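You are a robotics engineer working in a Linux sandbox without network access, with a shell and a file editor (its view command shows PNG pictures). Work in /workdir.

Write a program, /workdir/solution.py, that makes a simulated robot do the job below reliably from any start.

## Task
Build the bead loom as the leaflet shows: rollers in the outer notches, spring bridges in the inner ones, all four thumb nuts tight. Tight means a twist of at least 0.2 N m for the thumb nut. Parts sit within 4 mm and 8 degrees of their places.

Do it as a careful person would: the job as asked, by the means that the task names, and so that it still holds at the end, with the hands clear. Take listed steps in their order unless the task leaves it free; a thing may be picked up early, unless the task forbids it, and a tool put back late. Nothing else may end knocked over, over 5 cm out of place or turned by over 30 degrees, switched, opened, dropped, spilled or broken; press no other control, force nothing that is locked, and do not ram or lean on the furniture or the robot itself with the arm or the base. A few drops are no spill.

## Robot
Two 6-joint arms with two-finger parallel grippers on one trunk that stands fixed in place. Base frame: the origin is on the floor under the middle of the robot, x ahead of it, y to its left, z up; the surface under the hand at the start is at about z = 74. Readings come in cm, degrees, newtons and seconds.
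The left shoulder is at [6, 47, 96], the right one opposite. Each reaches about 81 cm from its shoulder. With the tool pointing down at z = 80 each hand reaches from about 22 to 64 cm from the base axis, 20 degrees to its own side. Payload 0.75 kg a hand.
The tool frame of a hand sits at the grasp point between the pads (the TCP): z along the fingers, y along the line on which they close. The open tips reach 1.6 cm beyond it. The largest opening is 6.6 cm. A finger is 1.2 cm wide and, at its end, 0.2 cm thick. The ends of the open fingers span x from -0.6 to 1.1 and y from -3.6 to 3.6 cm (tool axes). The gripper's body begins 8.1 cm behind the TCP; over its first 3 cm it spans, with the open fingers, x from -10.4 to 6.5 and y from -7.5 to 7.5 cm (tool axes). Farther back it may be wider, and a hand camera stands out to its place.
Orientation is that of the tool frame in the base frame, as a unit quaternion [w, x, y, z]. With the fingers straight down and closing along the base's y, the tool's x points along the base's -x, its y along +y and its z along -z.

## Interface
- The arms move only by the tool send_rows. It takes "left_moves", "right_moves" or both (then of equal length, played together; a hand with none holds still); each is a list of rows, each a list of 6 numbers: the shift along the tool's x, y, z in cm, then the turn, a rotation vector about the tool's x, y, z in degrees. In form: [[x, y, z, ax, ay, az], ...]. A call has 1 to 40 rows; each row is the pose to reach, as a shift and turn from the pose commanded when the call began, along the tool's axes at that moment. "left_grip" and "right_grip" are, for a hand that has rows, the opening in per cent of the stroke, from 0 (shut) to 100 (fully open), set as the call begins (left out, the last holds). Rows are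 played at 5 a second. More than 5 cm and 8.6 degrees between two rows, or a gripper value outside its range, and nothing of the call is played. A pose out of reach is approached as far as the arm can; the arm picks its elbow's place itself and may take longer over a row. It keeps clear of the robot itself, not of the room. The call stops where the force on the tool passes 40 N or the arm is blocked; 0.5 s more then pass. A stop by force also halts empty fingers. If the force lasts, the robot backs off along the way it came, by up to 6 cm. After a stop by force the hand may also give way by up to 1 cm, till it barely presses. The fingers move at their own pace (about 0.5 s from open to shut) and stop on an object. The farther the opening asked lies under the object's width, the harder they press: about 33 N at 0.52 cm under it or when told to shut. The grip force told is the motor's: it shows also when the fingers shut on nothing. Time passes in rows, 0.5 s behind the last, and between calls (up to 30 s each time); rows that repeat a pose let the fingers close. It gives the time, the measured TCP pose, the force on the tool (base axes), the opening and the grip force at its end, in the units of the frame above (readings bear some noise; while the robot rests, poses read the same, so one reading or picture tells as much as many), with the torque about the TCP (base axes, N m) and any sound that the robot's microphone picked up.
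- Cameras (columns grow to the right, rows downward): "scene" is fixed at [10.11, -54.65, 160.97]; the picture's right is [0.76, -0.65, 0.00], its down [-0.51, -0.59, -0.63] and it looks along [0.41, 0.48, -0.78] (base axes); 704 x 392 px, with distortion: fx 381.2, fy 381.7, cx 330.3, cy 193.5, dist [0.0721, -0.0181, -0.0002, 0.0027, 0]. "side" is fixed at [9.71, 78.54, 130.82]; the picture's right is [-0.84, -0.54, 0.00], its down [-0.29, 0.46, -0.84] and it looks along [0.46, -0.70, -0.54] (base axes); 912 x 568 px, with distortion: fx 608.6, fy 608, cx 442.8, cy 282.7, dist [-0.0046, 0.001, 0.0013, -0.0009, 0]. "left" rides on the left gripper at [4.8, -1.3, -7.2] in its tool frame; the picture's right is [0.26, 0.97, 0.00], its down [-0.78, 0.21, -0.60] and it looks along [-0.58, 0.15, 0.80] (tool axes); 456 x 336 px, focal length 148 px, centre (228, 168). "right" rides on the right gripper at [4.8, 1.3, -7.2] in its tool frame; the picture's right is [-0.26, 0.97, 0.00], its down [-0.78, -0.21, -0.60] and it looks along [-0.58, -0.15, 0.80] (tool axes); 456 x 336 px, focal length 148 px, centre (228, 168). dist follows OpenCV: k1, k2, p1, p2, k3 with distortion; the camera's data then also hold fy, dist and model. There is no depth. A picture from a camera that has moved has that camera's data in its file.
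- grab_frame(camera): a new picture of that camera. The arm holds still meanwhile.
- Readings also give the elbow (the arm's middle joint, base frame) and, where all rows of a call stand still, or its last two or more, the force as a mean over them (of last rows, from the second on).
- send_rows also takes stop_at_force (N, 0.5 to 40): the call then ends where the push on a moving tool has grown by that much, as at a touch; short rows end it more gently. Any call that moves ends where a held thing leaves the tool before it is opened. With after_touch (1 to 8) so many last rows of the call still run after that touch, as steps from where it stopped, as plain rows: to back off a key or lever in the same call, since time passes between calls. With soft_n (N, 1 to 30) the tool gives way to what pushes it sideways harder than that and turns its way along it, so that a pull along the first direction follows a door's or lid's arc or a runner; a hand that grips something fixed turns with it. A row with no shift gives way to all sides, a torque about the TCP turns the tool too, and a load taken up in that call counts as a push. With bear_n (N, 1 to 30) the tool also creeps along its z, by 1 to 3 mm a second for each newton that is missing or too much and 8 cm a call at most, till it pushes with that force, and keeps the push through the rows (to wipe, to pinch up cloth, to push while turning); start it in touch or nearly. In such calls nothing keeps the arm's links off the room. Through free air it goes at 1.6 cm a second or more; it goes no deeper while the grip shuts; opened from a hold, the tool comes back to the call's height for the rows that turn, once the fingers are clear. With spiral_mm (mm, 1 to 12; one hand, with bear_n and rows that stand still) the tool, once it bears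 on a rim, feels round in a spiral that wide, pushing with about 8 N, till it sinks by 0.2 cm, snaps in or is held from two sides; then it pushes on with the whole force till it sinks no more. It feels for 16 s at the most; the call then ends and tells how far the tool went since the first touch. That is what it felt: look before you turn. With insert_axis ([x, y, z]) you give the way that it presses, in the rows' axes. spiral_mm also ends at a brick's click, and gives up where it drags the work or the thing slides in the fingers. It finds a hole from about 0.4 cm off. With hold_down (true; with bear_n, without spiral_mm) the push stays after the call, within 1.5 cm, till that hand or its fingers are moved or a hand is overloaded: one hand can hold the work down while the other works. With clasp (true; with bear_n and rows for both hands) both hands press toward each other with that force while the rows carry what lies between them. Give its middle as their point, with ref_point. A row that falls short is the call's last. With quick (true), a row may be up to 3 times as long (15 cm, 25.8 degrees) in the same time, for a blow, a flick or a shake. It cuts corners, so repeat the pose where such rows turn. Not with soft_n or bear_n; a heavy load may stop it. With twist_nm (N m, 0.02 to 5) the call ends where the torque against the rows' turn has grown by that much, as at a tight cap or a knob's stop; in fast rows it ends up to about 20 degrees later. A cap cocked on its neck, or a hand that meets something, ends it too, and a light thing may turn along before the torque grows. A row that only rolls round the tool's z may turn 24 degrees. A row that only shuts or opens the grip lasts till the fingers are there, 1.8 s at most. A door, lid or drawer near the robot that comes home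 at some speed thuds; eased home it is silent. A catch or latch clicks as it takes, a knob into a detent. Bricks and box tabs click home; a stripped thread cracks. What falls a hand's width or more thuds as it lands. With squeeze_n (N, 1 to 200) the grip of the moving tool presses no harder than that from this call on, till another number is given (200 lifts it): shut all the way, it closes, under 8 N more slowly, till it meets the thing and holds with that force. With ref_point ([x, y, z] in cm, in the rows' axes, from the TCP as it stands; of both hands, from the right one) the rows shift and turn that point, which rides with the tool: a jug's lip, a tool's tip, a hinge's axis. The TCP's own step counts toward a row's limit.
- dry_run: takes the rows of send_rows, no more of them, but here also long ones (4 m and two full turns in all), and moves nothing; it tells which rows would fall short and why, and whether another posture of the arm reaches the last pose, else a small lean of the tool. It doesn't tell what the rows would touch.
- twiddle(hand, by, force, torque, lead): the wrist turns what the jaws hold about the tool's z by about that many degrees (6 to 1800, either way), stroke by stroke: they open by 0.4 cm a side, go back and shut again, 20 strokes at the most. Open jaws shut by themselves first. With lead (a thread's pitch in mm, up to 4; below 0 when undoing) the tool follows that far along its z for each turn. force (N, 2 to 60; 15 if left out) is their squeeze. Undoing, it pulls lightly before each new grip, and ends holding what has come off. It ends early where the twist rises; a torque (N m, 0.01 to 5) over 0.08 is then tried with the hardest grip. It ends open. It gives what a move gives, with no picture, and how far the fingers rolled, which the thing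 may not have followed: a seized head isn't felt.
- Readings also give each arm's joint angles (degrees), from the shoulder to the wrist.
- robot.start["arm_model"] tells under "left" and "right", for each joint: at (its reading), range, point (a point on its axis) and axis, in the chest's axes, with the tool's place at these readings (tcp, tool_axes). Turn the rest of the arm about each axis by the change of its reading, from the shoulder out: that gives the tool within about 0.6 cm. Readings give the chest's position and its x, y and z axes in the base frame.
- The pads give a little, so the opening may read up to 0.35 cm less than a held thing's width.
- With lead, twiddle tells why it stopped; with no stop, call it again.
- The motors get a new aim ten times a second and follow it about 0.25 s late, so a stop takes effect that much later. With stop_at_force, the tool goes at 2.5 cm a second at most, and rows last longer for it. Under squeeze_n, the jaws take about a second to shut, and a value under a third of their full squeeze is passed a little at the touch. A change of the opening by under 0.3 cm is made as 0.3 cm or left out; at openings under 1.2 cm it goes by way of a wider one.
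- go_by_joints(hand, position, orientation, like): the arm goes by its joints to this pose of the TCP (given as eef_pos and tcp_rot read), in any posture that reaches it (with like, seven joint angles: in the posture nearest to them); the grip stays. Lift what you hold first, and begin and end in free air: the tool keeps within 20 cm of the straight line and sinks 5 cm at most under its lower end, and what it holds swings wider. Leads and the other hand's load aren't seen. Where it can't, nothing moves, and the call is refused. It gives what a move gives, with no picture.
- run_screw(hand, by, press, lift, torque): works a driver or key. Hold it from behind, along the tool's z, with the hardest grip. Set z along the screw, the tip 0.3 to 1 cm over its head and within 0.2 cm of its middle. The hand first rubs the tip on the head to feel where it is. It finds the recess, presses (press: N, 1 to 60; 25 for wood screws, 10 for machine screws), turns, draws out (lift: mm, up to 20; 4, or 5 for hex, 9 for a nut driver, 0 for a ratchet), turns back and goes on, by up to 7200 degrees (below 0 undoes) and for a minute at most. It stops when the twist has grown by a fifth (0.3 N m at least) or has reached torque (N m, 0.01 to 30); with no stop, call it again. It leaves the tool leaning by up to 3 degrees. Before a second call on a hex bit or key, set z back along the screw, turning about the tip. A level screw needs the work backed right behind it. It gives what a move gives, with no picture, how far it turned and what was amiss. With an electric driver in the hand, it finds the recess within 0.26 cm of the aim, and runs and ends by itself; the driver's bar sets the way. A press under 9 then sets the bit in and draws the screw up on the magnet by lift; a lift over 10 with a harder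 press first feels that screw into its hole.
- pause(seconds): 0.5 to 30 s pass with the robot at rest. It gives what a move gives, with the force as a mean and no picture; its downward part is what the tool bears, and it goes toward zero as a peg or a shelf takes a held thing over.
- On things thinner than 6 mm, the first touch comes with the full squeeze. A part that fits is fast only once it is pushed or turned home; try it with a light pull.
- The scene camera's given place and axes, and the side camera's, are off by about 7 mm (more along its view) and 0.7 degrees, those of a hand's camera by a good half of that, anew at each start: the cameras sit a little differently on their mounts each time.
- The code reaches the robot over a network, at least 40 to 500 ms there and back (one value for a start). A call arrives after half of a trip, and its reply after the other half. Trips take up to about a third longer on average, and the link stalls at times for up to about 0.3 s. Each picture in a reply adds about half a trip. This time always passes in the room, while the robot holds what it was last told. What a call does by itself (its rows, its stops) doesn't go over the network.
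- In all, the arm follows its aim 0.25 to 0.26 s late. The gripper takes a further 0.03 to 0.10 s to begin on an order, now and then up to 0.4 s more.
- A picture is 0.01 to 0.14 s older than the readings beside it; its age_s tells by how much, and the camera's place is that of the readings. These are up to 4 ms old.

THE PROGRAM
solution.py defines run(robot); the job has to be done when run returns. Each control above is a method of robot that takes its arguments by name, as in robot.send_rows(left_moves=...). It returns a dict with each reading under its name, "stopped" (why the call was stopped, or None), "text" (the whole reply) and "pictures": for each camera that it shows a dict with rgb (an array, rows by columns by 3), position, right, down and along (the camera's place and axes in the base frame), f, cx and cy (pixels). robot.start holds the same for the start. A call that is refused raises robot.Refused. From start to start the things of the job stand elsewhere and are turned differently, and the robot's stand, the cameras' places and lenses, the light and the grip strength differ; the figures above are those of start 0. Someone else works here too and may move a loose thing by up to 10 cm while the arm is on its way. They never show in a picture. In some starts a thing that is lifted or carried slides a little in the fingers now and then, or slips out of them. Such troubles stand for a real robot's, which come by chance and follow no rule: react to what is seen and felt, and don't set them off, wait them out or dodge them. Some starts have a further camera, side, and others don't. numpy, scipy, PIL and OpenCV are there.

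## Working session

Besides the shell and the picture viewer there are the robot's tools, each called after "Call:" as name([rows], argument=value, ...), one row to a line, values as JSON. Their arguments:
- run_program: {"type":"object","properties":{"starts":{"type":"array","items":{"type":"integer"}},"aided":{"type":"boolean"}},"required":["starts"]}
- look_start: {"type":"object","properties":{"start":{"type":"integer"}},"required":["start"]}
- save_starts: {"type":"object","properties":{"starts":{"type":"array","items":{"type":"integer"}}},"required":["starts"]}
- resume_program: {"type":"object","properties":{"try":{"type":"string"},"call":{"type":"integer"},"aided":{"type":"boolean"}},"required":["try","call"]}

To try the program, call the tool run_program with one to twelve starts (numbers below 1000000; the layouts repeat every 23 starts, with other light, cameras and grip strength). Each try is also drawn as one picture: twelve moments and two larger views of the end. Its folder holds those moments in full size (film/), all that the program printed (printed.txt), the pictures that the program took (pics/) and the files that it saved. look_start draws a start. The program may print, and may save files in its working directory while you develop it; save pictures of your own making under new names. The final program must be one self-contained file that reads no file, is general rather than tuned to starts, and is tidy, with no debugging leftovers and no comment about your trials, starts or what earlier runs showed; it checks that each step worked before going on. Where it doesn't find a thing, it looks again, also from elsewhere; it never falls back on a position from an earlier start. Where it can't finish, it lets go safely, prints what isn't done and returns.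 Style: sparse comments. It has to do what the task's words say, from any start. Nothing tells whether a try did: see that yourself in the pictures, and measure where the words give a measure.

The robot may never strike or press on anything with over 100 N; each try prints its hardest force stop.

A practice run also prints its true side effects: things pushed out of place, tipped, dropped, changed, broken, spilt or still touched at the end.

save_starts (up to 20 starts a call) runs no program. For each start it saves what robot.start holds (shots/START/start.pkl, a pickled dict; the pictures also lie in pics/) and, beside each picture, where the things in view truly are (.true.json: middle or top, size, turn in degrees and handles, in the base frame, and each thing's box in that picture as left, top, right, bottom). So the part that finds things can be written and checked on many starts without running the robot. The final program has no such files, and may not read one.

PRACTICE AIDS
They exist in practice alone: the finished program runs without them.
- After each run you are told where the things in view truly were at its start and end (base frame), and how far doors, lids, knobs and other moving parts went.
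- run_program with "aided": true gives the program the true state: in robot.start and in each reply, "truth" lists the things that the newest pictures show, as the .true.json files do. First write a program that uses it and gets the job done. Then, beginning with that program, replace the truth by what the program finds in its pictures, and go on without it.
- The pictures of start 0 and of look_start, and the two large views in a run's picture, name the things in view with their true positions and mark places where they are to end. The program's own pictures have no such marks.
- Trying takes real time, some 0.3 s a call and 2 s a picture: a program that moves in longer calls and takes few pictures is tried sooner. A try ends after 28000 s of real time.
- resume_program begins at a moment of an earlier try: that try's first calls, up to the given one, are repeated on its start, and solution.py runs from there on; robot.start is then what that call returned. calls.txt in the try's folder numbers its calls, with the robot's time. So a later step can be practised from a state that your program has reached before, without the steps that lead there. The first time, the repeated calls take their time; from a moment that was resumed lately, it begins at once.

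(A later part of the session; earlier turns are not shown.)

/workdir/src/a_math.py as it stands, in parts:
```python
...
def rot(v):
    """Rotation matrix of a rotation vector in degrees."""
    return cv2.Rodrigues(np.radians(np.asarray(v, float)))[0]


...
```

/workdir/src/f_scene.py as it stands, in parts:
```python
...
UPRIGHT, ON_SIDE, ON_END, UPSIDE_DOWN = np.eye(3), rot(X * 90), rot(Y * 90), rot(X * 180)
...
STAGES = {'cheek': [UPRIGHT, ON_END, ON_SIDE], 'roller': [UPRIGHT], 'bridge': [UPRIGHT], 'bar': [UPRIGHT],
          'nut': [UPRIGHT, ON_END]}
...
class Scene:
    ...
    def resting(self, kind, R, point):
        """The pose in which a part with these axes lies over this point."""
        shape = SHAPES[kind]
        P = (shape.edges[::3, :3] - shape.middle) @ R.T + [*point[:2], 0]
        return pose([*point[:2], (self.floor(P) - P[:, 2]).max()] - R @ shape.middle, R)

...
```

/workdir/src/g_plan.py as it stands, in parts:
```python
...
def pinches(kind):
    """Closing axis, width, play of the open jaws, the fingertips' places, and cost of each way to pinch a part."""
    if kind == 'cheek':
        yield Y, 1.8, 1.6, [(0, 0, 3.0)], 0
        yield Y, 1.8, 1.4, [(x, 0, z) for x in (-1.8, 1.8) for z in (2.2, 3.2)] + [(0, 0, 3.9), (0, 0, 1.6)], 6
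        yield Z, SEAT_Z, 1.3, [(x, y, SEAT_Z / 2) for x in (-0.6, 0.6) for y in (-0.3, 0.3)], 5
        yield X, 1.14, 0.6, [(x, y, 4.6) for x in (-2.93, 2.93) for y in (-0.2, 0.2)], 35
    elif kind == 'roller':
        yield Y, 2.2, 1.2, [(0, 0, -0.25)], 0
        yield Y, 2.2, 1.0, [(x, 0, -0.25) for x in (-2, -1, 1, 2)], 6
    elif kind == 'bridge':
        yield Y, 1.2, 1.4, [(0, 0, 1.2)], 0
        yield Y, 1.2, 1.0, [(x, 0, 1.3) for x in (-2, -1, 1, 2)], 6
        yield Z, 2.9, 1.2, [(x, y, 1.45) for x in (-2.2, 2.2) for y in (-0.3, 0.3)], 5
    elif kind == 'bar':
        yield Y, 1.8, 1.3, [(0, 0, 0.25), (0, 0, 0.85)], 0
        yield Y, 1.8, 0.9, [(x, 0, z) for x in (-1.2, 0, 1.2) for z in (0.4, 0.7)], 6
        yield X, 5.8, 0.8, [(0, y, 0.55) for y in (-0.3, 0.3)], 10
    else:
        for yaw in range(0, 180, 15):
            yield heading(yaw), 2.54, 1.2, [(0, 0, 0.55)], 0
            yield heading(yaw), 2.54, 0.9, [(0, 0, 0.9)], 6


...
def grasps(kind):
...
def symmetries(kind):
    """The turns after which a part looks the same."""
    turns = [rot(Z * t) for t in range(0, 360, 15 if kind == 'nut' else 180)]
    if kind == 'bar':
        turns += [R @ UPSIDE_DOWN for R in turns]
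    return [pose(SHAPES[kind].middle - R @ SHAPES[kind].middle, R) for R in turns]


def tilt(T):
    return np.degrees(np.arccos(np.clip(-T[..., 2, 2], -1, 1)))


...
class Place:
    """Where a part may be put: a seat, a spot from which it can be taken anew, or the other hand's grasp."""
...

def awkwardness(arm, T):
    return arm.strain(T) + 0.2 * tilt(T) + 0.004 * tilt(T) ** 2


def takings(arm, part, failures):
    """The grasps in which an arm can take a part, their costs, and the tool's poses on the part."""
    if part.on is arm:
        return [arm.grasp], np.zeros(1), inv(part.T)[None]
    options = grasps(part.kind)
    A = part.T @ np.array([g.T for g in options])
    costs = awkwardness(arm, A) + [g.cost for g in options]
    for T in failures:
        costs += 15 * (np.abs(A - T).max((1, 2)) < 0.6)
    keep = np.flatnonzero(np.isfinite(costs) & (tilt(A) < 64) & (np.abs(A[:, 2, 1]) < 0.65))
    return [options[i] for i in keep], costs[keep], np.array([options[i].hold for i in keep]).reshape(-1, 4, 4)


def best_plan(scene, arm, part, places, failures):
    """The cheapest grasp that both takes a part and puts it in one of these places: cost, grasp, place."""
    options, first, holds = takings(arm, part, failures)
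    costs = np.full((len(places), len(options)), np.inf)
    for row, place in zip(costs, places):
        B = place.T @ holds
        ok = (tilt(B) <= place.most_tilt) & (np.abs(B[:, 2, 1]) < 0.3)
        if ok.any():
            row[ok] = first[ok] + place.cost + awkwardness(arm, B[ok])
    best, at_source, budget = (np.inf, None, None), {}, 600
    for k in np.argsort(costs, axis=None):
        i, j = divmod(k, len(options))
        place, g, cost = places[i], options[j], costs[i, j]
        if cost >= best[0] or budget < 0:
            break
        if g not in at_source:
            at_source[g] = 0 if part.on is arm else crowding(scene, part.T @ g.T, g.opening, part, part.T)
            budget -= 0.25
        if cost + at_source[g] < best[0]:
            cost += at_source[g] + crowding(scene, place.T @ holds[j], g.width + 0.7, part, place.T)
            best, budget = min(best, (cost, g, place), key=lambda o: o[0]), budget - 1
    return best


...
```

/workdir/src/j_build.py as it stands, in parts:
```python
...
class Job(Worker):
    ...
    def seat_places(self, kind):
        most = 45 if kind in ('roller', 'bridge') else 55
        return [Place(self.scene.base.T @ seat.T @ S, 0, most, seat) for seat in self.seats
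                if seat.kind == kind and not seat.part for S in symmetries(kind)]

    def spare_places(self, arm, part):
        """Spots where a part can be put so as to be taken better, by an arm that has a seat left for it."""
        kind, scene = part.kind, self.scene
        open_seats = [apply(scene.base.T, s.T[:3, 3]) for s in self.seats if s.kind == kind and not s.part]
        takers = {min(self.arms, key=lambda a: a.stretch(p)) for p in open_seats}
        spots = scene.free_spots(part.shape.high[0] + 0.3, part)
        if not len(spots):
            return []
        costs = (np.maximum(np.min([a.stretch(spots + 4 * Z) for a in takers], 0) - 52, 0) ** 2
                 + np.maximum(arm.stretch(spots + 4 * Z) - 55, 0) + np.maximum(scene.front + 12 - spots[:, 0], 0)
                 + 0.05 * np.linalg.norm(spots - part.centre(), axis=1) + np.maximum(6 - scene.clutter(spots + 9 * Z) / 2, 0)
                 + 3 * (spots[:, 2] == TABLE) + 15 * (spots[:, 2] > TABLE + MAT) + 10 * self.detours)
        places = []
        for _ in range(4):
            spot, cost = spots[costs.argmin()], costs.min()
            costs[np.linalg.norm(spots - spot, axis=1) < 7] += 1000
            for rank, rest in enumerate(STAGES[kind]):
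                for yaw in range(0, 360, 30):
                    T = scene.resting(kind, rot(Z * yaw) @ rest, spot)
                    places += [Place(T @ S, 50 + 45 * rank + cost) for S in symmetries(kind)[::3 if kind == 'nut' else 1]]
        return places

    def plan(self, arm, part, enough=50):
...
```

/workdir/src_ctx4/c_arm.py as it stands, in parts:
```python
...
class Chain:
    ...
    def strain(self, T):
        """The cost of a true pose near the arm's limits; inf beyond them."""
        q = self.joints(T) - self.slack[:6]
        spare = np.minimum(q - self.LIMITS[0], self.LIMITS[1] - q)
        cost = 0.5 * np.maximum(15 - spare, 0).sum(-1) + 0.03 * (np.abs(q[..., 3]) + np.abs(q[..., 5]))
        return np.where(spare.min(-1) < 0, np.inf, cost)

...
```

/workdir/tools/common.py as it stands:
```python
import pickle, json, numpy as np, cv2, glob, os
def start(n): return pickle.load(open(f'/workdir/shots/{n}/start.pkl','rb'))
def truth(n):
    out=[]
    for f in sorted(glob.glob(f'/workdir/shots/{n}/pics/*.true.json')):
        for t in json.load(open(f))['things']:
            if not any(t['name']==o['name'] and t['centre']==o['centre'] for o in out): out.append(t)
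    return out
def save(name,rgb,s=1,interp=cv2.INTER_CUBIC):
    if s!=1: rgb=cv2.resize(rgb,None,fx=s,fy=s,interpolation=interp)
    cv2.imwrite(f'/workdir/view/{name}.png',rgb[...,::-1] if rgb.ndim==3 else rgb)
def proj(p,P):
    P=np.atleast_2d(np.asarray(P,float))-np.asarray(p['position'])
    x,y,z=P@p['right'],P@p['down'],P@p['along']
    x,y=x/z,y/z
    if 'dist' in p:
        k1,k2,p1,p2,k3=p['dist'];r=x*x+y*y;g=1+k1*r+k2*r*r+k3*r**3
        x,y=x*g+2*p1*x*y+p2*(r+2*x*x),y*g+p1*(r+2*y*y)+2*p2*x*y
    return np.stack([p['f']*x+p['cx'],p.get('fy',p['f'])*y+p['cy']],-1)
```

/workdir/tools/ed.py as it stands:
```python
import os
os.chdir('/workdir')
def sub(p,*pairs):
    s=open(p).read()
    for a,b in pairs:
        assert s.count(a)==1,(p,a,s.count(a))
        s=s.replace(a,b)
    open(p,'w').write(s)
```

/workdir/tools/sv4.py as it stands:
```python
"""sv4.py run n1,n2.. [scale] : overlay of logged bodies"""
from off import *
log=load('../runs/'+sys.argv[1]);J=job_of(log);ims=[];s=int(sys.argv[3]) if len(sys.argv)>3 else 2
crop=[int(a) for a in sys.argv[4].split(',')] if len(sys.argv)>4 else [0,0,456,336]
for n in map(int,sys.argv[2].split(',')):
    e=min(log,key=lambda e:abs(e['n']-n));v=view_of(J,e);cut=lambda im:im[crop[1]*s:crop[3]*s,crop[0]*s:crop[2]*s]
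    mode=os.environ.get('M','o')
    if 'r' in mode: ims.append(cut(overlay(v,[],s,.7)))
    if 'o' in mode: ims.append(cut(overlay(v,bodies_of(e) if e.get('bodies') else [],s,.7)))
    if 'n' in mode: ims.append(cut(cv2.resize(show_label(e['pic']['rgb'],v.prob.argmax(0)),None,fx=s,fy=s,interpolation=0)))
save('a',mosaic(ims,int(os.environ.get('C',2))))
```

```bash
cd /workdir && PYTHONPATH=tools python3 - <<'E'
from ed import *
sub('src/g_plan.py',
("""        yield X, 1.14, 0.6, [(x, y, 4.6) for x in (-2.93, 2.93) for y in (-0.2, 0.2)], 35
""",""),
("""def awkwardness(arm, T):
    return arm.strain(T) + 0.2 * tilt(T) + 0.004 * tilt(T) ** 2
""","""def awkwardness(arm, T, most_tilt, most_bank):
    \"\"\"The costs of tool poses; inf where the tool, or the line on which it closes, is too far out of level.\"\"\"
    costs, ok = np.full(len(T), np.inf), (tilt(T) <= most_tilt) & (np.abs(T[:, 2, 1]) < most_bank)
    if ok.any():
        costs[ok] = arm.strain(T[ok]) + 0.2 * tilt(T[ok]) + 0.004 * tilt(T[ok]) ** 2
    return costs


def putting(arm, places, holds):
    return np.array([p.cost + awkwardness(arm, p.T @ holds, p.most_tilt, 0.3) for p in places]).reshape(len(places), len(holds))


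def onward(arm, kind, poses, places):
    \"\"\"Roughly what it would cost an arm to take a part from each of these poses to one of the places.\"\"\"
    holds = np.array([g.hold for g in grasps(kind) if g.cost < 6])
    ends = putting(arm, places, holds).min(0, initial=np.inf)
    holds, ends = holds[ends < np.inf], ends[ends < np.inf]
    return np.array([(awkwardness(arm, T @ holds, 55, 0.1) + ends).min(initial=np.inf) for T in poses])
"""),
("costs = awkwardness(arm, A) + [g.cost","costs = awkwardness(arm, A, 64, 0.65) + [g.cost"),
("np.flatnonzero(np.isfinite(costs) & (tilt(A) < 64) & (np.abs(A[:, 2, 1]) < 0.65))","np.flatnonzero(costs < np.inf)"),
("""    costs = np.full((len(places), len(options)), np.inf)
    for row, place in zip(costs, places):
        B = place.T @ holds
        ok = (tilt(B) <= place.most_tilt) & (np.abs(B[:, 2, 1]) < 0.3)
        if ok.any():
            row[ok] = first[ok] + place.cost + awkwardness(arm, B[ok])
""","""    costs = first + putting(arm, places, holds)
"""))
sub('src/j_build.py',
("""        places = []
        for _ in range(4):
            spot, cost = spots[costs.argmin()], costs.min()
            costs[np.linalg.norm(spots - spot, axis=1) < 7] += 1000
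            for rank, rest in enumerate(STAGES[kind]):
                for yaw in range(0, 360, 30):
                    T = scene.resting(kind, rot(Z * yaw) @ rest, spot)
                    places += [Place(T @ S, 50 + 45 * rank + cost) for S in symmetries(kind)[::3 if kind == 'nut' else 1]]
        return places
""","""        chosen = []
        for _ in range(4):
            chosen.append((spots[costs.argmin()], costs.min()))
            costs[np.linalg.norm(spots - chosen[-1][0], axis=1) < 7] += 1000
        places, turns = [], symmetries(kind)[::3 if kind == 'nut' else 1]
        for rest in STAGES[kind]:
            poses = [scene.resting(kind, rot(Z * yaw) @ rest, spot) for spot, _ in chosen for yaw in range(0, 360, 30)]
            goals = places if rest is ON_SIDE else self.seat_places(kind)
            ahead = np.min([onward(a, kind, poses, goals) for a in takers or self.arms], 0)
            ahead = np.minimum(ahead, 150) if rest is UPRIGHT else ahead + 15
            places += [Place(T @ S, 45 + chosen[i // 12][1] + ahead[i]) for i, T in enumerate(poses) for S in turns
                       if ahead[i] < np.inf]
        return places
"""))
E
cd tools; python3 t_chain.py 0 | tail -n +5; python3 t_chain.py 1 | cut -c1-250
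```

```text
cheek side [ 56. -24.] r 212 t0 t0 [ 42. -18.  76.] up[0. 1. 0.] | r 179 t40 t50 [ 35. -37.  78.] up[1. 0. 0.] | r 78 t41 t50 seat 2s
cheek side [55. 38.] l 181 t41 t50 [42. 35. 78.] up[1. 0. 0.] | l 41 t50 t39 seat 0s
cheek side [ 41. -23.] r 173 t40 t50 [ 35. -37.  78.] up[-1.  0.  0.] | r 78 t41 t50 seat 1s
nut edge [ 51. -21.] r 100 t0 t0 [ 39. -28.  76.] up[-1.  0.  0.] | r 40 t40 t50 seat 1s
nut edge [52. 39.] l 47 t42 t49 seat 0s
nut edge [ 43. -19.] r 43 t40 t50 seat 0s
nut ud [ 49. -17.] r 141 t40 t50 [ 43. -14.  76.] up[-1.  0.  0.] | l 66 t40 t50 seat 3s
nut ud [50. 36.] l 143 t40 t50 [50. 36. 76.] up[-0.  1.  0.] | l 42 t50 t40 seat 1s
nut ud [ 47. -17.] r 141 t40 t50 [ 41. -21.  76.] up[ 0. -1.  0.] | r 44 t40 t50 seat 1s
cheek ud [ 42. -18.] r 143 t40 t50 [ 44. -20.  78.] up[1. 0. 0.] | l 41 t50 t40 seat 0s
cheek ud [55. 34.] l 144 t40 t50 [56. 32. 78.] up[1. 0. 0.] | l 42 t50 t40 seat 0s
cheek ud [ 48. -18.] r 159 t41 t50 [ 52. -21.  78.] up[-1.  0.  0.] | r 62 t40 t50 seat 1s
bar side [ 47. -23.] r 54 t50 t40 seat 0s
bar side [45. 39.] l 54 t50 t40 seat 1s
bar side [ 47. -23.] r 57 t40 t50 seat 0s
[34.46  6.15 83.76] [array([ 49.12, -20.28,  74.02]), array([48.68, 37.85, 73.99])]
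bridge side [ 49. -17.] r 172 t20 HAND q [74. 44.  2.] [-31.  52.  -4.] gap 0.9 tk 10 then 5 t9 seat 3s
bridge side [45. 37.] l 173 t10 HAND q [-74.  44. -12.] [31. 52. 14.] gap 1.0 tk 20 then 10 t19 seat 3s
bridge side [ 50. -24.] r 169 t10 HAND q [74. 44. 12.] [-31.  52. -14.] gap 1.0 tk 20 then 10 t19 seat 2s
cheek side [ 46. -18.] r 167 t40 t50 [ 35. -37.  78.] up[1. 0. 0.] | r 78 t41 t50 seat 2s
cheek side [42. 37.] l 165 t40 t50 [41. 39. 78.] up[-1.  0.  0.] | l 41 t50 t39 seat 1s
cheek side [ 54. -22.] r 166 t40 t50 [ 35. -37.  78.] up[-1.  0.  0.] | r 78 t41 t50 seat 1s
nut edge [ 57. -18.] r 61 t48 t50 seat 1s
nut edge [43. 42.] l 42 t40 t49 seat 0s
nut edge [ 51. -18.] r 45 t42 t50 seat 0s
nut ud [ 41. -20.] r 140 t40 t50 [ 40. -20.  76.] up[1. 1. 0.] | r 41 t40 t50 seat 1s
nut ud [51. 41.] l 144 t40 t50 [52. 40. 76.] up[-1.  0.  0.] | l 42 t50 t40 seat 1s
nut ud [ 55. -20.] r 142 t40 t50 [ 50. -20.  76.] up[-1.  1.  0.] | r 45 t40 t50 seat 1s
cheek ud [ 43. -18.] r 143 t50 t40 [ 42. -15.  78.] up[-1.  0.  0.] | r 41 t50 t40 seat 1s
cheek ud [43. 40.] l 144 t40 t50 [54. 34. 78.] up[1. 0. 0.] | l 42 t50 t40 seat 0s
cheek ud [ 56. -17.] r 143 t40 t50 [ 49. -18.  78.] up[1. 0. 0.] | r 51 t40 t50 seat 1s
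bar side [ 45. -24.] r 61 t40 t49 seat 0s
bar side [55. 36.] l 60 t40 t50 seat 0s
bar side [ 55. -17.] r 55 t40 t50 seat 0s
```

Call:
run_program(starts=[0,3,6,7,8,10,13,20,22,2,11,12], aided=true)

```text
start 0: the simulator could not run this start; take another

start 3: the simulator could not run this start; take another

start 6: the program ran to its end; ended at 2629 s after 1358 calls; force stops 0; side effects: none; picture: runs/015_start6/film.png
truly, at the start (base frame, cm): loom base middle [47.1, -5.9, 78.4], turned -11.0 degrees; warp roller middle [31.1, 37.6, 75.1], turned 157.0 degrees; spring bridge middle [49.5, 25.0, 76.3], turned -90.0 degrees; loom cheek middle [62.0, 17.3, 77.5], turned -90.0 degrees; clamp bar middle [56.3, 17.3, 75.3], turned -90.0 degrees; loom cheek middle [69.2, 29.2, 74.9], turned 86.0 degrees; clamp bar middle [52.4, 30.1, 75.3], turned -175.0 degrees; warp roller middle [41.9, -45.5, 75.7], turned 79.0 degrees; spring bridge middle [55.7, -41.5, 76.3], turned 175.0 degrees; loom cheek middle [63.8, -31.1, 77.5], turned -91.0 degrees; clamp bar middle [58.1, -31.0, 75.3], turned -91.0 degrees; loom cheek middle [63.6, -41.5, 77.5], turned -91.0 degrees; clamp bar middle [52.6, -30.9, 75.3], turned -91.0 degrees; thumb nut middle [33.0, 9.8, 74.7], turned 170.0 degrees; thumb nut middle [51.7, 20.5, 75.5], turned 158.0 degrees; thumb nut middle [49.6, -24.7, 74.8], turned 41.0 degrees
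truly, at the end (base frame, cm): loom base middle [35.4, -6.3, 78.4], turned -89.0 degrees; warp roller middle [35.3, 5.5, 80.0], turned 90.0 degrees; spring bridge middle [35.3, 1.8, 81.1], turned -90.0 degrees; loom cheek middle [30.4, 3.7, 78.2], turned -89.0 degrees; clamp bar middle [30.7, -16.4, 81.0], turned -87.0 degrees; loom cheek middle [40.3, -16.3, 78.2], turned -89.0 degrees; clamp bar middle [40.1, 3.7, 81.0], turned 93.0 degrees; warp roller middle [35.6, -18.2, 80.0], turned 90.0 degrees; spring bridge middle [35.4, -14.5, 81.1], turned 90.0 degrees; loom cheek middle [30.7, -16.3, 78.2], turned 91.0 degrees; clamp bar middle [30.4, 3.7, 81.0], turned -89.0 degrees; loom cheek middle [40.0, 3.7, 78.2], turned 91.0 degrees; clamp bar middle [40.3, -16.3, 81.0], turned -90.0 degrees; thumb nut middle [40.0, 3.7, 82.3], turned 169.0 degrees; thumb nut middle [30.4, 3.6, 82.3], turned 116.0 degrees; thumb nut middle [40.3, -16.3, 82.3], turned 60.0 degrees
Again: the cheek does not look as it should
Again: the base is not where it was
Again: there is nowhere to put the cheek
Again: the roller does not go into its seat
Again: no loose roller is in sight
Again: no loose roller is in sight
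Again: no loose roller is in sight
Again: no loose nut is in sight
The loom is built and all four nuts are tight.
seated ccccrrbbbbbbnnnn cpu 345

start 7: the simulator could not run this start; take another

start 8: the simulator could not run this start; take another

start 10: the program ran to its end; ended at 2320 s after 1401 calls; force stops 0; side effects: none; picture: runs/015_start10/film.png
truly, at the start (base frame, cm): loom base middle [42.8, 5.6, 78.4], turned -93.0 degrees; warp roller middle [45.2, 41.8, 75.9], turned 61.0 degrees; spring bridge middle [39.5, 35.0, 76.3], turned -90.0 degrees; loom cheek middle [53.9, 28.7, 77.5], turned -123.0 degrees; clamp bar middle [46.3, 27.3, 75.3], turned -90.0 degrees; loom cheek middle [59.4, 41.2, 74.9], turned -76.0 degrees; clamp bar middle [37.9, 30.6, 75.3], turned -35.0 degrees; warp roller middle [41.6, -33.4, 75.9], turned -89.0 degrees; spring bridge middle [39.4, -26.4, 76.3], turned -88.0 degrees; loom cheek middle [54.0, -23.8, 77.5], turned -86.0 degrees; clamp bar middle [48.1, -20.6, 75.3], turned -89.0 degrees; loom cheek middle [56.3, -34.3, 77.5], turned 49.0 degrees; clamp bar middle [38.2, -19.0, 75.3], turned -163.0 degrees; thumb nut middle [33.2, 25.2, 75.5], turned -2.0 degrees; thumb nut middle [30.4, 31.8, 74.8], turned -36.0 degrees; thumb nut middle [30.4, -17.8, 74.7], turned 180.0 degrees
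truly, at the end (base frame, cm): loom base middle [37.1, 2.0, 78.4], turned -91.0 degrees; warp roller middle [45.2, 41.8, 75.9], turned 61.0 degrees; spring bridge middle [39.5, 35.0, 76.3], turned -90.0 degrees; loom cheek middle [32.5, 12.1, 78.2], turned 89.0 degrees; clamp bar middle [46.3, 27.3, 75.3], turned -90.0 degrees; loom cheek middle [26.0, 21.2, 74.9], turned -61.0 degrees; clamp bar middle [37.9, 30.6, 75.3], turned -35.0 degrees; warp roller middle [41.6, -33.4, 75.9], turned -89.0 degrees; spring bridge middle [39.4, -26.4, 76.3], turned -88.0 degrees; loom cheek middle [32.1, -7.9, 78.2], turned -91.0 degrees; clamp bar middle [48.1, -20.6, 75.3], turned -89.0 degrees; loom cheek middle [41.6, -8.2, 78.2], turned 89.0 degrees; clamp bar middle [38.2, -19.0, 75.3], turned -163.0 degrees; thumb nut middle [33.2, 25.2, 75.5], turned -2.0 degrees; thumb nut middle [30.4, 31.8, 74.8], turned -36.0 degrees; thumb nut middle [30.4, -17.8, 74.7], turned 180.0 degrees
Not done: 1 cheek(s) not in place, 2 roller(s) not in place, 2 bridge(s) not in place, 4 bar(s) not in place, 4 nut(s) not in place, 4 nut(s) not tight
seated cc-c------------ cpu 325

start 13: the simulator could not run this start; take another

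start 20: the simulator could not run this start; take another

start 22: the program ran to its end; ended at 3214 s after 1582 calls; force stops 0; side effects: none; picture: runs/015_start22/film.png
truly, at the start (base frame, cm): loom base middle [43.9, -4.2, 78.4], turned -9.0 degrees; warp roller middle [44.5, 25.0, 75.9], turned -90.0 degrees; spring bridge middle [54.6, 30.6, 74.6], turned -81.0 degrees; loom cheek middle [66.6, 24.3, 76.7], turned -157.0 degrees; clamp bar middle [51.3, 12.3, 75.3], turned -90.0 degrees; loom cheek middle [57.0, 22.7, 77.5], turned -90.0 degrees; clamp bar middle [46.6, 13.9, 75.3], turned -97.0 degrees; warp roller middle [39.8, -52.2, 75.6], turned 16.0 degrees; spring bridge middle [40.1, -36.1, 76.3], turned -179.0 degrees; loom cheek middle [57.0, -35.3, 77.5], turned -90.0 degrees; clamp bar middle [51.6, -37.6, 75.3], turned -72.0 degrees; loom cheek middle [58.5, -46.4, 77.5], turned 53.0 degrees; clamp bar middle [45.8, -35.3, 75.3], turned -90.0 degrees; thumb nut middle [29.7, 9.7, 74.7], turned -71.0 degrees; thumb nut middle [41.9, 13.5, 75.5], turned -155.0 degrees; thumb nut middle [35.9, -30.9, 75.0], turned 101.0 degrees
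truly, at the end (base frame, cm): loom base middle [30.9, 1.0, 78.4], turned 120.0 degrees; warp roller middle [36.9, -9.1, 80.0], turned 120.0 degrees; spring bridge middle [35.0, -5.9, 81.1], turned 120.0 degrees; loom cheek middle [21.8, 7.3, 78.2], turned -60.0 degrees; clamp bar middle [21.8, 7.3, 81.4], turned 107.0 degrees; loom cheek middle [30.1, 12.1, 78.2], turned 120.0 degrees; clamp bar middle [31.7, -10.0, 81.0], turned 120.0 degrees; warp roller middle [25.2, 11.4, 80.0], turned -60.0 degrees; spring bridge middle [26.9, 8.1, 81.1], turned -60.0 degrees; loom cheek middle [40.0, -5.3, 78.2], turned 120.0 degrees; clamp bar middle [30.1, 12.1, 81.0], turned -61.0 degrees; loom cheek middle [31.7, -10.0, 78.2], turned -60.0 degrees; clamp bar middle [40.1, -5.3, 81.0], turned 119.0 degrees; thumb nut middle [40.1, -5.2, 82.3], turned 114.0 degrees; thumb nut middle [56.5, -34.3, 75.5], turned 104.0 degrees; thumb nut middle [31.7, -10.0, 82.3], turned 37.0 degrees
Again: the cheek has slipped out
Again: the fingers did not close on the nut
Again: the nut does not sit down
Again: the nut does not go into its seat
Again: the base is not where it was
Again: the base is not where it was
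Again: the nut does not go into its seat
Again: the nut does not go into its seat
Again: the nut has slipped out
Not done: 1 nut(s) not in place, 1 nut(s) not tight
seated ccccrrbbbbbbnnn- cpu 327

start 2: the program ran to its end; ended at 1784 s after 897 calls; force stops 0; side effects: none; picture: runs/015_start2/film.png
truly, at the start (base frame, cm): loom base middle [51.1, -0.2, 78.4], turned -32.0 degrees; warp roller middle [49.5, 35.0, 75.9], turned -90.0 degrees; spring bridge middle [44.5, 22.5, 76.3], turned 149.0 degrees; loom cheek middle [62.0, 22.3, 77.5], turned -90.0 degrees; clamp bar middle [56.3, 22.3, 75.3], turned -90.0 degrees; loom cheek middle [74.0, 35.1, 76.7], turned -158.0 degrees; clamp bar middle [50.8, 22.3, 75.3], turned -90.0 degrees; warp roller middle [35.0, -49.0, 75.1], turned 39.0 degrees; spring bridge middle [49.1, -33.3, 76.3], turned -92.0 degrees; loom cheek middle [62.7, -17.8, 76.7], turned -158.0 degrees; clamp bar middle [40.9, -20.9, 74.9], turned 81.0 degrees; loom cheek middle [64.2, -37.0, 77.5], turned -90.0 degrees; clamp bar middle [55.3, -38.3, 75.3], turned -173.0 degrees; thumb nut middle [34.2, 20.2, 74.7], turned -7.0 degrees; thumb nut middle [61.2, 38.5, 75.1], turned -93.0 degrees; thumb nut middle [58.4, -25.6, 75.5], turned 13.0 degrees
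truly, at the end (base frame, cm): loom base middle [36.6, 0.7, 78.4], turned -93.0 degrees; warp roller middle [37.2, 12.4, 80.0], turned -93.0 degrees; spring bridge middle [36.9, 8.8, 81.1], turned 87.0 degrees; loom cheek middle [32.3, 10.9, 78.2], turned -92.0 degrees; clamp bar middle [41.9, 10.3, 81.0], turned -92.0 degrees; loom cheek middle [41.9, 10.4, 78.2], turned -93.0 degrees; clamp bar middle [32.2, 10.9, 81.0], turned -93.0 degrees; warp roller middle [36.1, -11.2, 80.0], turned 86.0 degrees; spring bridge middle [36.0, -7.5, 81.1], turned -93.0 degrees; loom cheek middle [40.8, -9.6, 78.2], turned -93.0 degrees; clamp bar middle [31.3, -9.1, 81.0], turned 89.0 degrees; loom cheek middle [31.3, -9.1, 78.2], turned -93.0 degrees; clamp bar middle [40.8, -9.6, 81.0], turned -90.0 degrees; thumb nut middle [32.3, 10.9, 82.3], turned -44.0 degrees; thumb nut middle [41.8, 10.4, 82.3], turned -124.0 degrees; thumb nut middle [31.3, -9.1, 82.3], turned 33.0 degrees
Again: the base is not where it was
The loom is built and all four nuts are tight.
seated ccccrrbbbbbbnnnn cpu 248

start 11: the simulator could not run this start; take another

start 12: the program ran to its end; ended at 1048 s after 444 calls; force stops 0; side effects: none; picture: runs/015_start12/film.png
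truly, at the start (base frame, cm): loom base middle [40.7, -1.3, 78.4], turned 48.0 degrees; warp roller middle [44.5, 35.0, 75.9], turned -90.0 degrees; spring bridge middle [37.6, 27.2, 76.3], turned 82.0 degrees; loom cheek middle [57.0, 22.3, 77.5], turned -90.0 degrees; clamp bar middle [51.8, 24.5, 75.3], turned -14.0 degrees; loom cheek middle [73.1, 32.7, 76.7], turned -48.0 degrees; clamp bar middle [56.0, 32.8, 75.3], turned -49.0 degrees; warp roller middle [44.5, -38.0, 75.9], turned -90.0 degrees; spring bridge middle [44.5, -33.0, 76.3], turned -90.0 degrees; loom cheek middle [57.0, -25.3, 77.5], turned -90.0 degrees; clamp bar middle [52.7, -26.4, 75.3], turned 74.0 degrees; loom cheek middle [64.6, -39.2, 76.7], turned 25.0 degrees; clamp bar middle [49.0, -19.4, 74.9], turned 2.0 degrees; thumb nut middle [44.4, 16.4, 75.0], turned -173.0 degrees; thumb nut middle [35.6, 37.4, 74.8], turned -146.0 degrees; thumb nut middle [38.8, -19.6, 75.2], turned 129.0 degrees
truly, at the end (base frame, cm): loom base middle [37.8, -1.5, 78.4], turned 87.0 degrees; warp roller middle [44.5, 35.0, 75.9], turned -90.0 degrees; spring bridge middle [37.6, 27.2, 76.3], turned 82.0 degrees; loom cheek middle [33.5, 8.8, 78.2], turned -93.0 degrees; clamp bar middle [51.8, 24.5, 75.3], turned -14.0 degrees; loom cheek middle [43.1, 8.3, 78.2], turned -93.0 degrees; clamp bar middle [56.0, 32.8, 75.3], turned -49.0 degrees; warp roller middle [44.5, -38.0, 75.9], turned -90.0 degrees; spring bridge middle [44.5, -33.0, 76.3], turned -90.0 degrees; loom cheek middle [32.4, -11.3, 78.2], turned -93.0 degrees; clamp bar middle [52.7, -26.4, 75.3], turned 74.0 degrees; loom cheek middle [64.6, -39.2, 76.7], turned 25.0 degrees; clamp bar middle [49.0, -19.4, 74.9], turned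 2.0 degrees; thumb nut middle [44.4, 16.4, 75.0], turned -173.0 degrees; thumb nut middle [35.6, 37.4, 74.8], turned -146.0 degrees; thumb nut middle [38.8, -19.6, 75.1], turned 129.0 degrees
Again: there is no way to take a cheek
Again: there is no way to take a cheek
Again: there is no way to take a cheek
Again: there is no way to take a cheek
Again: there is no way to take a cheek
Again: there is no way to take a cheek
Again: there is no way to take a cheek
Again: there is no way to take a cheek
Not done: 1 cheek(s) not in place, 2 roller(s) not in place, 2 bridge(s) not in place, 4 bar(s) not in place, 4 nut(s) not in place, 4 nut(s) not tight
seated -ccc------------ cpu 283
```

```bash
cd /workdir; awk 'NR%12==1' /tmp/load.txt | head -40; pkill -f "seq 1 400"; ls runs | tail -13; for s in 2 6; do echo == $s; grep "NUT\|TROUBLE\|UNSEATED\|HANDOVER\|set_down\|base False\|closed at" runs/015_start$s/dev.txt | cut -c1-250; done
```

```text
02:20:37 0.41 995 17
02:55:34 21.93 3900 15
03:02:23 0.72 2615 11
03:08:23 0.74 2209 9
03:14:23 0.19 2233 9
03:20:23 0.61 2247 9
03:26:23 0.33 2264 9
03:32:23 0.14 1862 7
03:38:24 0.06 1408 5
03:44:24 0.10 1427 5
03:50:24 0.10 910 3
03:56:24 0.12 912 3
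04:02:24 0.04 901 3
04:08:25 0.00 902 3
04:14:25 0.08 355 1
014_start1
015_start0
015_start10
015_start11
015_start12
015_start13
015_start2
015_start20
015_start22
015_start3
015_start6
015_start7
015_start8
== 2
[207 474s]    base False [0. 0.] support 50 184
[207 474s] TROUBLE the base is not where it was
[208 477s] set_down [43.5 44.  74. ] [0. 0. 1.] tilt 30
[615 1216s] NUT [-10.   -4.8] True [0.05, 0.03, -0.01, 0.0, 0.09, 0.05, 0.21, 0.19, 0.15, 0.12, 0.08, 0.06, 0.21, 0.32] base moved [ 0.09  1.19 -1.38] truth (array([ 0.12, -0.06,  0.03]), -41.0, 0)
[764 1500s] NUT [-10.    4.8] True [0.05, 0.06, 0.05, 0.0, 0.07, 0.01, 0.19, 0.2, 0.18, 0.24, 0.31, 0.31, 0.36, 0.36] base moved [-0.12 -0.03  0.29] truth (array([-0.06,  0.03,  0.03]), -31.0, 0)
[829 1643s] NUT [10.  -4.8] True [0.08, 0.02, 0.02, 0.0, 0.03, 0.0, 0.19, 0.13, 0.07, 0.17, 0.27, 0.31, 0.32, 0.38] base moved [-1.93 -0.85 -1.87] truth (array([ 0.01, -0.08,  0.03]), 35.0, 0)
[894 1773s] NUT [10.   4.8] True [0.06, 0.01, -0.0, 0.04, 0.06, 0.0, 0.26, 0.31, 0.34, 0.33, 0.27, 0.29, 0.21, 0.19] base moved [-0.81 -0.42 -3.99] truth (array([ 0.06, -9.58,  0.03]), 36.0, 0)
== 6
[161 369s]   closed at 4.99 for 4.97
[163 371s] set_down [45.5  36.75 74.9 ] [0. 1. 0.] tilt 11
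[176 399s]   closed at 5.06 for 4.97
[178 401s] set_down [42.75 39.5  77.5 ] [-1.  0.  0.] tilt 51
[237 507s] TROUBLE the cheek does not look as it should
[332 697s]    base False [0. 0.] support 29 196
[332 697s] TROUBLE the base is not where it was
[333 700s] set_down [ 36.5 -32.5  74. ] [0. 0. 1.] tilt 10
[444 925s] TROUBLE there is nowhere to put the cheek
[445 928s] set_down [ 36.59 -32.49  74.03] [0.   0.03 1.  ] tilt 9
[580 1170s] TROUBLE the roller does not go into its seat
[581 1173s] set_down [41.  42.5 75.1] [0. 0. 1.] tilt 54
[653 1319s] TROUBLE no loose roller is in sight
[693 1395s] TROUBLE no loose roller is in sight
[731 1478s] TROUBLE no loose roller is in sight
[1054 2038s] NUT [-10.   -4.8] True [0.02, 0.04, 0.06, 0.06, 0.04, 0.04, 0.25, 0.27, 0.19, 0.13, 0.05, 0.12, 0.26, 0.33] base moved [-0.48  1.31 -1.25] truth (array([-0.06,  0.12,  0.03]), 25.0, 0)
[1165 2235s] NUT [-10.    4.8] True [-0.0, 0.01, 0.02, 0.02, -0.01, 0.05, 0.09, 0.12, 0.23, 0.3, 0.36] base moved [ 0.22  0.71 -0.23] truth (array([-0.09, -0.06,  0.03]), -12.0, 0)
[1228 2365s] NUT [10.  -4.8] True [-0.02, 0.05, 0.03, 0.03, 0.07, 0.06, 0.17, 0.17, 0.24, 0.33, 0.37] base moved [-0.76 -0.5  -2.24] truth (array([-19.97,  -0.09,   0.03]), 26.0, 0)
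[1228 2365s] TROUBLE no loose nut is in sight
[1355 2619s] NUT [10.   4.8] True [0.04, 0.08, 0.04, 0.02, 0.02, 0.06, 0.1, 0.18, 0.28, 0.33, 0.37] base moved [-1.13 -0.76 -5.76] truth (array([ 0.08, -0.08,  0.03]), -31.0, 0)
```

```bash
cd /workdir && pkill -f "sleep 30"; grep -n "\.prob\|\.rgb" src/*.py tools/label2.py tools/lib.py tools/sv4.py | cut -c1-190; for s in 2 6; do echo == $s; grep -B14 -m1 "base False" runs/015_start$s/dev.txt | cut -c1-220; done
```

```text
src/e_fit.py:65:        self.arm, self.reading, self.opening, self.prob = arm, reading, opening, prob
src/e_fit.py:67:        self.rgb = picture['rgb'].astype(np.float32)
src/e_fit.py:68:        self.size = np.array(self.rgb.shape[1::-1])
src/e_fit.py:95:        own = self.prob[CLASS[kind]]
src/e_fit.py:98:        return own, self.prob[CLASS['table']:CLASS['base'] + 1].sum(0) + 0.5 * self.prob[CLASS['other']]
src/e_fit.py:137:        own = sample(self.prob[CLASS[body.kind]], line)
src/e_fit.py:141:            colour = sum(sample(self.rgb, line + k * beside) for k in (-1, 0, 1)) / 3
src/e_fit.py:245:    darks = [cv2.GaussianBlur(v.prob[CLASS['finger']], (0, 0), 1.5) for v in views[:3]]
src/e_fit.py:262:            grey = sample(v.rgb, u[:, None] + steps[:, None] * n[:, None]).mean(2)
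src/f_scene.py:68:        share, _ = pooled(self.views, [(v.prob[CLASS[kind]], v.prob[CLASS['table']]) for v in self.views], G)
src/f_scene.py:186:            solid = v.prob[CLASS['other']] + v.prob[CLASS['leaflet']]
tools/label2.py:41:    lf=v.prob[CLASS['leaflet']];lab[free&(lf>.1)]=255;lab[free&(lf>.7)]=3
tools/label2.py:42:    if sum(b.kind=='nut' for b in out)<4: lab[cv2.dilate((v.prob[CLASS['nut']]>.3).astype(np.uint8),np.ones((5,5))).astype(bool)&(lab!=9)&(lab!=10)]=255
tools/lib.py:26:    im=cv2.resize((255*(v.rgb/255)**gamma).astype(np.uint8),None,fx=s,fy=s,interpolation=cv2.INTER_CUBIC)
tools/lib.py:56:    idx,depth=render(v,bodies);rgb=cv2.GaussianBlur(v.rgb,(0,0),1.2)
tools/sv4.py:10:    if 'n' in mode: ims.append(cut(cv2.resize(show_label(e['pic']['rgb'],v.prob.argmax(0)),None,fx=s,fy=s,interpolation=0)))
== 2
[179 419s]    seen cheek [ 0.    0.   -0.04 -0.38 -0.36 -0.08] [132. 192.]
[179 419s] SEATED cheek [10.   4.8] truth (array([ 0.06, -0.02, -0.05]), 0.0, 0)
[179 419s] checkpoint
[183 429s] inspect cheek [74.29 34.29 76.71] up [-0.   -0.02  1.  ] moved [0.13 1.27] fix [-0.15 -0.19  0.13 -0.33 -0.04  0.1 ]
[183 429s] take left cheek tilt 30 cost 6.0 w 1.8 q [-17. -10.  21.  22.  58. -46.]
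[192 441s]   held [-0.05 -0.02  0.02  1.    0.34  0.07] support [100. 120.] open 1.68
[194 449s]     misfit [-0.53 -0.25  9.28  1.45  0.25  0.43] F [-1.1, 0.2, -0.4]
[199 457s]     misfit [ 0.09  0.09  7.24  0.27 -0.43 -0.19] F [-0.5, 0.6, 3.7]
[200 459s]     misfit [ 0.13  0.07  6.78  0.15 -0.24 -0.3 ] F [0.3, -0.5, 2.0]
[202 466s]     misfit [ 0.77  0.15  0.65  0.72 -0.78 -0.18] F [2.1, -3.2, 3.9]
[203 469s]     misfit [ 0.82  0.15  0.42  0.82 -1.07  0.02] F [2.9, -3.3, 3.7]
[205 472s]    base True [0.31 0.38] support 59 178
[205 472s]   held [0. 0. 0. 0. 0. 0.] support [ 38. 146.] open 1.68
[205 472s]     misfit [ 0.39  0.17  0.1  -0.41 -0.31  0.04] F [2.2, -2.0, -3.1]
[207 474s]    base False [0. 0.] support 50 184
== 6
[310 661s]     misfit [-1.42 -0.    0.47 -0.42  0.29  0.15] F [-8.2, 1.9, 18.4]
[312 664s]    base True [0.33 2.15] support 82 227
[312 664s]   held [-0.06  0.04 -0.07 -0.42 -1.78  1.15] support [177. 253.] open 1.76
[312 664s]     misfit [-1.69 -0.64  0.23 -0.6  -0.81  0.  ] F [-11.3, -4.2, 12.3]
[314 667s]    base True [2.51 6.87] support 144 212
[314 667s]   held [-0.11 -0.01 -0.   -0.54  1.07  0.83] support [185. 241.] open 1.76
[319 676s]     misfit [ 0.33  1.32  0.44  0.64  0.24 -0.71] F [9.3, 13.7, 4.9]
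[320 678s]     misfit [ 0.39  1.45  0.34  1.    0.58 -0.38] F [8.6, 12.3, 5.4]
[322 681s]    base True [2.59 9.62] support 152 201
[322 681s]   held [-0.07 -0.03 -0.04  0.86 -0.69 -1.68] support [165. 238.] open 1.73
[322 681s]     misfit [-2.57 -1.89  0.44  0.15 -0.34 10.38] F [5.7, 10.0, 5.6]
[324 685s]    base True [0.35 2.14] support 70 209
[329 692s]     misfit [ 0.09  0.41  0.46  0.4   0.46 -0.18] F [-1.9, 2.5, 10.9]
[330 694s]     misfit [-0.09  0.41  0.15  0.61  0.71 -0.22] F [-0.7, 5.7, 9.6]
[332 697s]    base False [0. 0.] support 29 196
```

```bash
cd /workdir && echo == 10; grep -v "checkpoint\|misfit\|held" runs/015_start10/dev.txt | sed -n 1,40p | cut -c1-200; echo == 12;  grep -v "checkpoint\|misfit\|held" runs/015_start12/dev.txt | sed -n 1,22p | cut -c1-200
```

```text
== 10
[40 73s] survey 16 base [42.85  5.82 87.38] stretch 60.1 front 21.0 [[42.8, 5.6, -93.0]] [ 0.6  0.1  0.  -0.2  0.8  1.7] [ 0.4  0.3 -0.4 -0.1 -1.4 -0.2]
[95 218s] survey 16 base [37.2   2.25 89.33] stretch 54.1 front 20.0 [[37.1, 2.0, -91.0]] [ 0.7  0.2  0.2 -0.3  0.7  1.8] [ 0.5  0.3 -0.5 -0.2 -1.3 -0.1]
[98 234s] inspect cheek [ 54.37 -23.39  77.5 ] up [-0.    0.01  1.  ] moved [0.04 0.65] fix [-0.1   0.05  0.02 -0.04 -0.33 -0.04]
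[98 234s] take right cheek tilt 1 cost 0.0 w 1.8 q [ 26. -31.  55.  -0.  65. -69.]
[121 304s]    seen cheek [-0.01  0.04 -0.    1.28  1.02 -0.07] [127. 206.]
[121 304s] SEATED cheek [-10.    4.8] truth (array([ 0.11,  0.03, -0.05]), 0.0, 0)
[124 310s] inspect cheek [ 56.76 -33.83  77.11] up [0.03 0.04 1.  ] moved [0.28 2.18] fix [-0.09  0.15 -0.13  0.11  0.01 -0.04]
[124 310s] take right cheek tilt 12 cost 0.0 w 1.8 q [ 18. -25.  45.  -8.  79. -29.]
[148 350s]    seen cheek [-0.06  0.   -0.02  0.69  0.12  0.23] [125. 205.]
[148 350s] SEATED cheek [-10.   -4.8] truth (array([-0.12,  0.12, -0.05]), 0.0, 0)
[153 361s] inspect cheek [53.69 29.15 77.38] up [0.02 0.01 1.  ] moved [0.28 3.41] fix [-0.1  -0.1   0.02 -0.15 -0.27  0.06]
[153 361s] take left cheek tilt 13 cost 12.0 w 1.8 q [-18. -43.  80.  -6.  41. -72.]
[176 404s]    seen cheek [ 0.03 -0.02  0.02  0.4  -0.44  0.46] [146. 191.]
[176 404s] SEATED cheek [10.   4.8] truth (array([ 0.02, -0.02, -0.05]), 0.0, 0)
[179 413s] inspect cheek [59.01 41.64 74.88] up [-0.01  1.   -0.  ] moved [0.06 0.6 ] fix [-0.08 -0.13  0.02  0.08 -0.13  0.03]
[179 413s] take left cheek tilt 1 cost 5.0 w 4.97 q [ -7. -29.  57.  -1.  62.  69.]
[186 424s] set_down [23.62 20.12 74.9 ] [0. 1. 0.] tilt 1
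[194 442s] inspect cheek [25.92 21.63 74.91] up [ 0.01  1.   -0.01] moved [0.1  0.75] fix [ 0.06 -0.14  0.09 -0.12  0.16 -0.11]
[194 442s] take left cheek tilt 1 cost 5.0 w 4.97 q [-52. -57. 113.  -1.  34.   8.]
[200 452s] set_down [23.62 20.12 74.9 ] [0. 1. 0.] tilt 1
[208 465s] inspect cheek [26.09 21.39 74.93] up [ 0.01  1.   -0.  ] moved [0.06 0.66] fix [ 0.05 -0.12  0.09 -0.13  0.13 -0.09]
[208 465s] take left cheek tilt 1 cost 5.0 w 4.97 q [-52. -57. 112.  -0.  35.   8.]
[216 476s] set_down [23.62 20.12 74.9 ] [0. 1. 0.] tilt 2
[224 489s] inspect cheek [25.97 21.58 74.94] up [-0.01  1.   -0.01] moved [0.1  0.77] fix [ 0.05 -0.12  0.07 -0.14  0.04 -0.04]
[224 489s] take left cheek tilt 1 cost 5.0 w 4.97 q [-52. -58. 114.  -1.  33.   9.]
[230 498s] set_down [23.62 20.12 74.9 ] [0. 1. 0.] tilt 0
[238 511s] inspect cheek [26.03 21.35 74.93] up [-0.01  1.   -0.  ] moved [0.07 0.66] fix [ 0.03 -0.1   0.09 -0.15  0.05 -0.13]
[238 511s] take left cheek tilt 0 cost 5.0 w 4.97 q [-52. -57. 113.  -1.  34.   8.]
[244 521s] set_down [23.62 20.12 74.9 ] [0. 1. 0.] tilt 1
[252 532s] inspect cheek [25.91 21.55 74.94] up [-0.02  1.   -0.  ] moved [0.11 1.08] fix [ 0.05 -0.09  0.09 -0.12  0.22 -0.06]
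[252 532s] take left cheek tilt 1 cost 5.0 w 4.97 q [-52. -58. 114.  -1.  32.   8.]
[260 544s] set_down [23.62 20.12 74.9 ] [0. 1. 0.] tilt 0
[268 557s] inspect cheek [26.03 21.56 74.93] up [ 0.01  1.   -0.01] moved [0.06 0.69] fix [ 0.05 -0.09  0.09 -0.2   0.05 -0.11]
[268 557s] take left cheek tilt 0 cost 5.0 w 4.97 q [-52. -57. 113.  -1.  34.   8.]
[274 566s] set_down [23.62 20.12 74.9 ] [0. 1. 0.] tilt 1
[282 578s] inspect cheek [25.9  21.57 74.93] up [ 0.    1.   -0.01] moved [0.09 0.4 ] fix [ 0.04 -0.05  0.11 -0.08  0.2  -0.04]
[282 578s] take left cheek tilt 0 cost 5.0 w 4.97 q [-52. -57. 113.  -0.  34.   8.]
[289 588s] set_down [23.62 20.12 74.9 ] [0. 1. 0.] tilt 0
[297 600s] inspect cheek [25.98 21.43 74.94] up [-0.02  1.   -0.  ] moved [0.08 1.12] fix [ 0.05 -0.05  0.08 -0.11  0.21 -0.04]
[297 600s] take left cheek tilt 1 cost 5.0 w 4.97 q [-52. -58. 114.  -1.  32.   8.]
== 12
[40 75s] survey 16 base [40.81 -1.12 49.09] stretch 63.5 front 25.0 [[40.7, -1.3, 48.0]] [ 1.4  0.4 -0.3 -2.6  1.3  1.1] [-0.5  0.2 -0.6  2.9 -1.1  0.8]
[95 230s] survey 16 base [37.9  -1.25 87.68] stretch 54.4 front 25.0 [[37.8, -1.5, 87.0]] [ 1.5  0.3 -0.2 -2.5  1.3  1.1] [-0.5  0.3 -0.7  3.  -1.   0.8]
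[97 245s] inspect cheek [56.79 22.68 77.45] up [-0.01 -0.01  1.  ] moved [0.13 0.55] fix [-0.19 -0.16 -0.03 -0.27 -0.49  0.01]
[97 245s] take left cheek tilt 1 cost 0.0 w 1.8 q [-26. -25.  44.  -0.  70.  64.]
[122 345s]    seen cheek [ 0.01 -0.05 -0.03 -0.98 -0.03  0.07] [124. 197.]
[122 345s] SEATED cheek [10.   4.8] truth (array([ 0.06,  0.03, -0.05]), 0.0, 0)
[127 358s] inspect cheek [ 57.39 -24.85  77.5 ] up [-0.01 -0.01  1.  ] moved [0.08 0.66] fix [-0.15  0.07 -0.04 -0.19 -0.54  0.05]
[127 358s] take right cheek tilt 1 cost 0.0 w 1.8 q [ 24. -26.  45.  -1.  70. -66.]
[149 394s]    seen cheek [-0.04  0.01  0.02  0.08  0.09 -0.01] [146. 214.]
[149 394s] SEATED cheek [-10.    4.8] truth (array([-0.07,  0.08, -0.05]), 0.0, 0)
[153 406s] inspect cheek [72.92 33.37 76.72] up [0.   0.01 1.  ] moved [0.11 0.65] fix [-0.11  0.03  0.13  0.2   0.04 -0.09]
[153 406s] take left cheek tilt 30 cost 6.0 w 1.8 q [ -4. -14.  28. -24.  55.  54.]
[172 439s]    base True [0.15 0.33] support 84 195
[176 444s]    seen cheek [-0.16 -0.06 -0.06 -0.99  0.99 -0.09] [132. 212.]
[176 444s] SEATED cheek [10.  -4.8] truth (array([ 0.06,  0.02, -0.05]), 0.0, 0)
[176 444s] TROUBLE there is no way to take a cheek
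[216 530s] survey 16 base [37.83 -1.24 87.61] stretch 54.3 front 25.0 [[37.8, -1.5, 87.0]] [ 1.5  0.5 -0.3 -2.7  1.4  1.3] [-0.5  0.4 -0.9  3.1 -0.8  0.7]
[216 530s] TROUBLE there is no way to take a cheek
[254 616s] survey 16 base [37.84 -1.26 87.65] stretch 54.3 front 25.0 [[37.8, -1.5, 87.0]] [ 1.5  0.5 -0.4 -2.7  1.5  1.3] [-0.5  0.4 -0.9  3.  -0.8  0.7]
[254 616s] TROUBLE there is no way to take a cheek
[292 702s] survey 16 base [37.82 -1.25 87.63] stretch 54.3 front 25.0 [[37.8, -1.5, 87.0]] [ 1.5  0.5 -0.5 -2.7  1.6  1.3] [-0.5  0.3 -0.7  3.  -0.9  0.7]
[292 702s] TROUBLE there is no way to take a cheek
```

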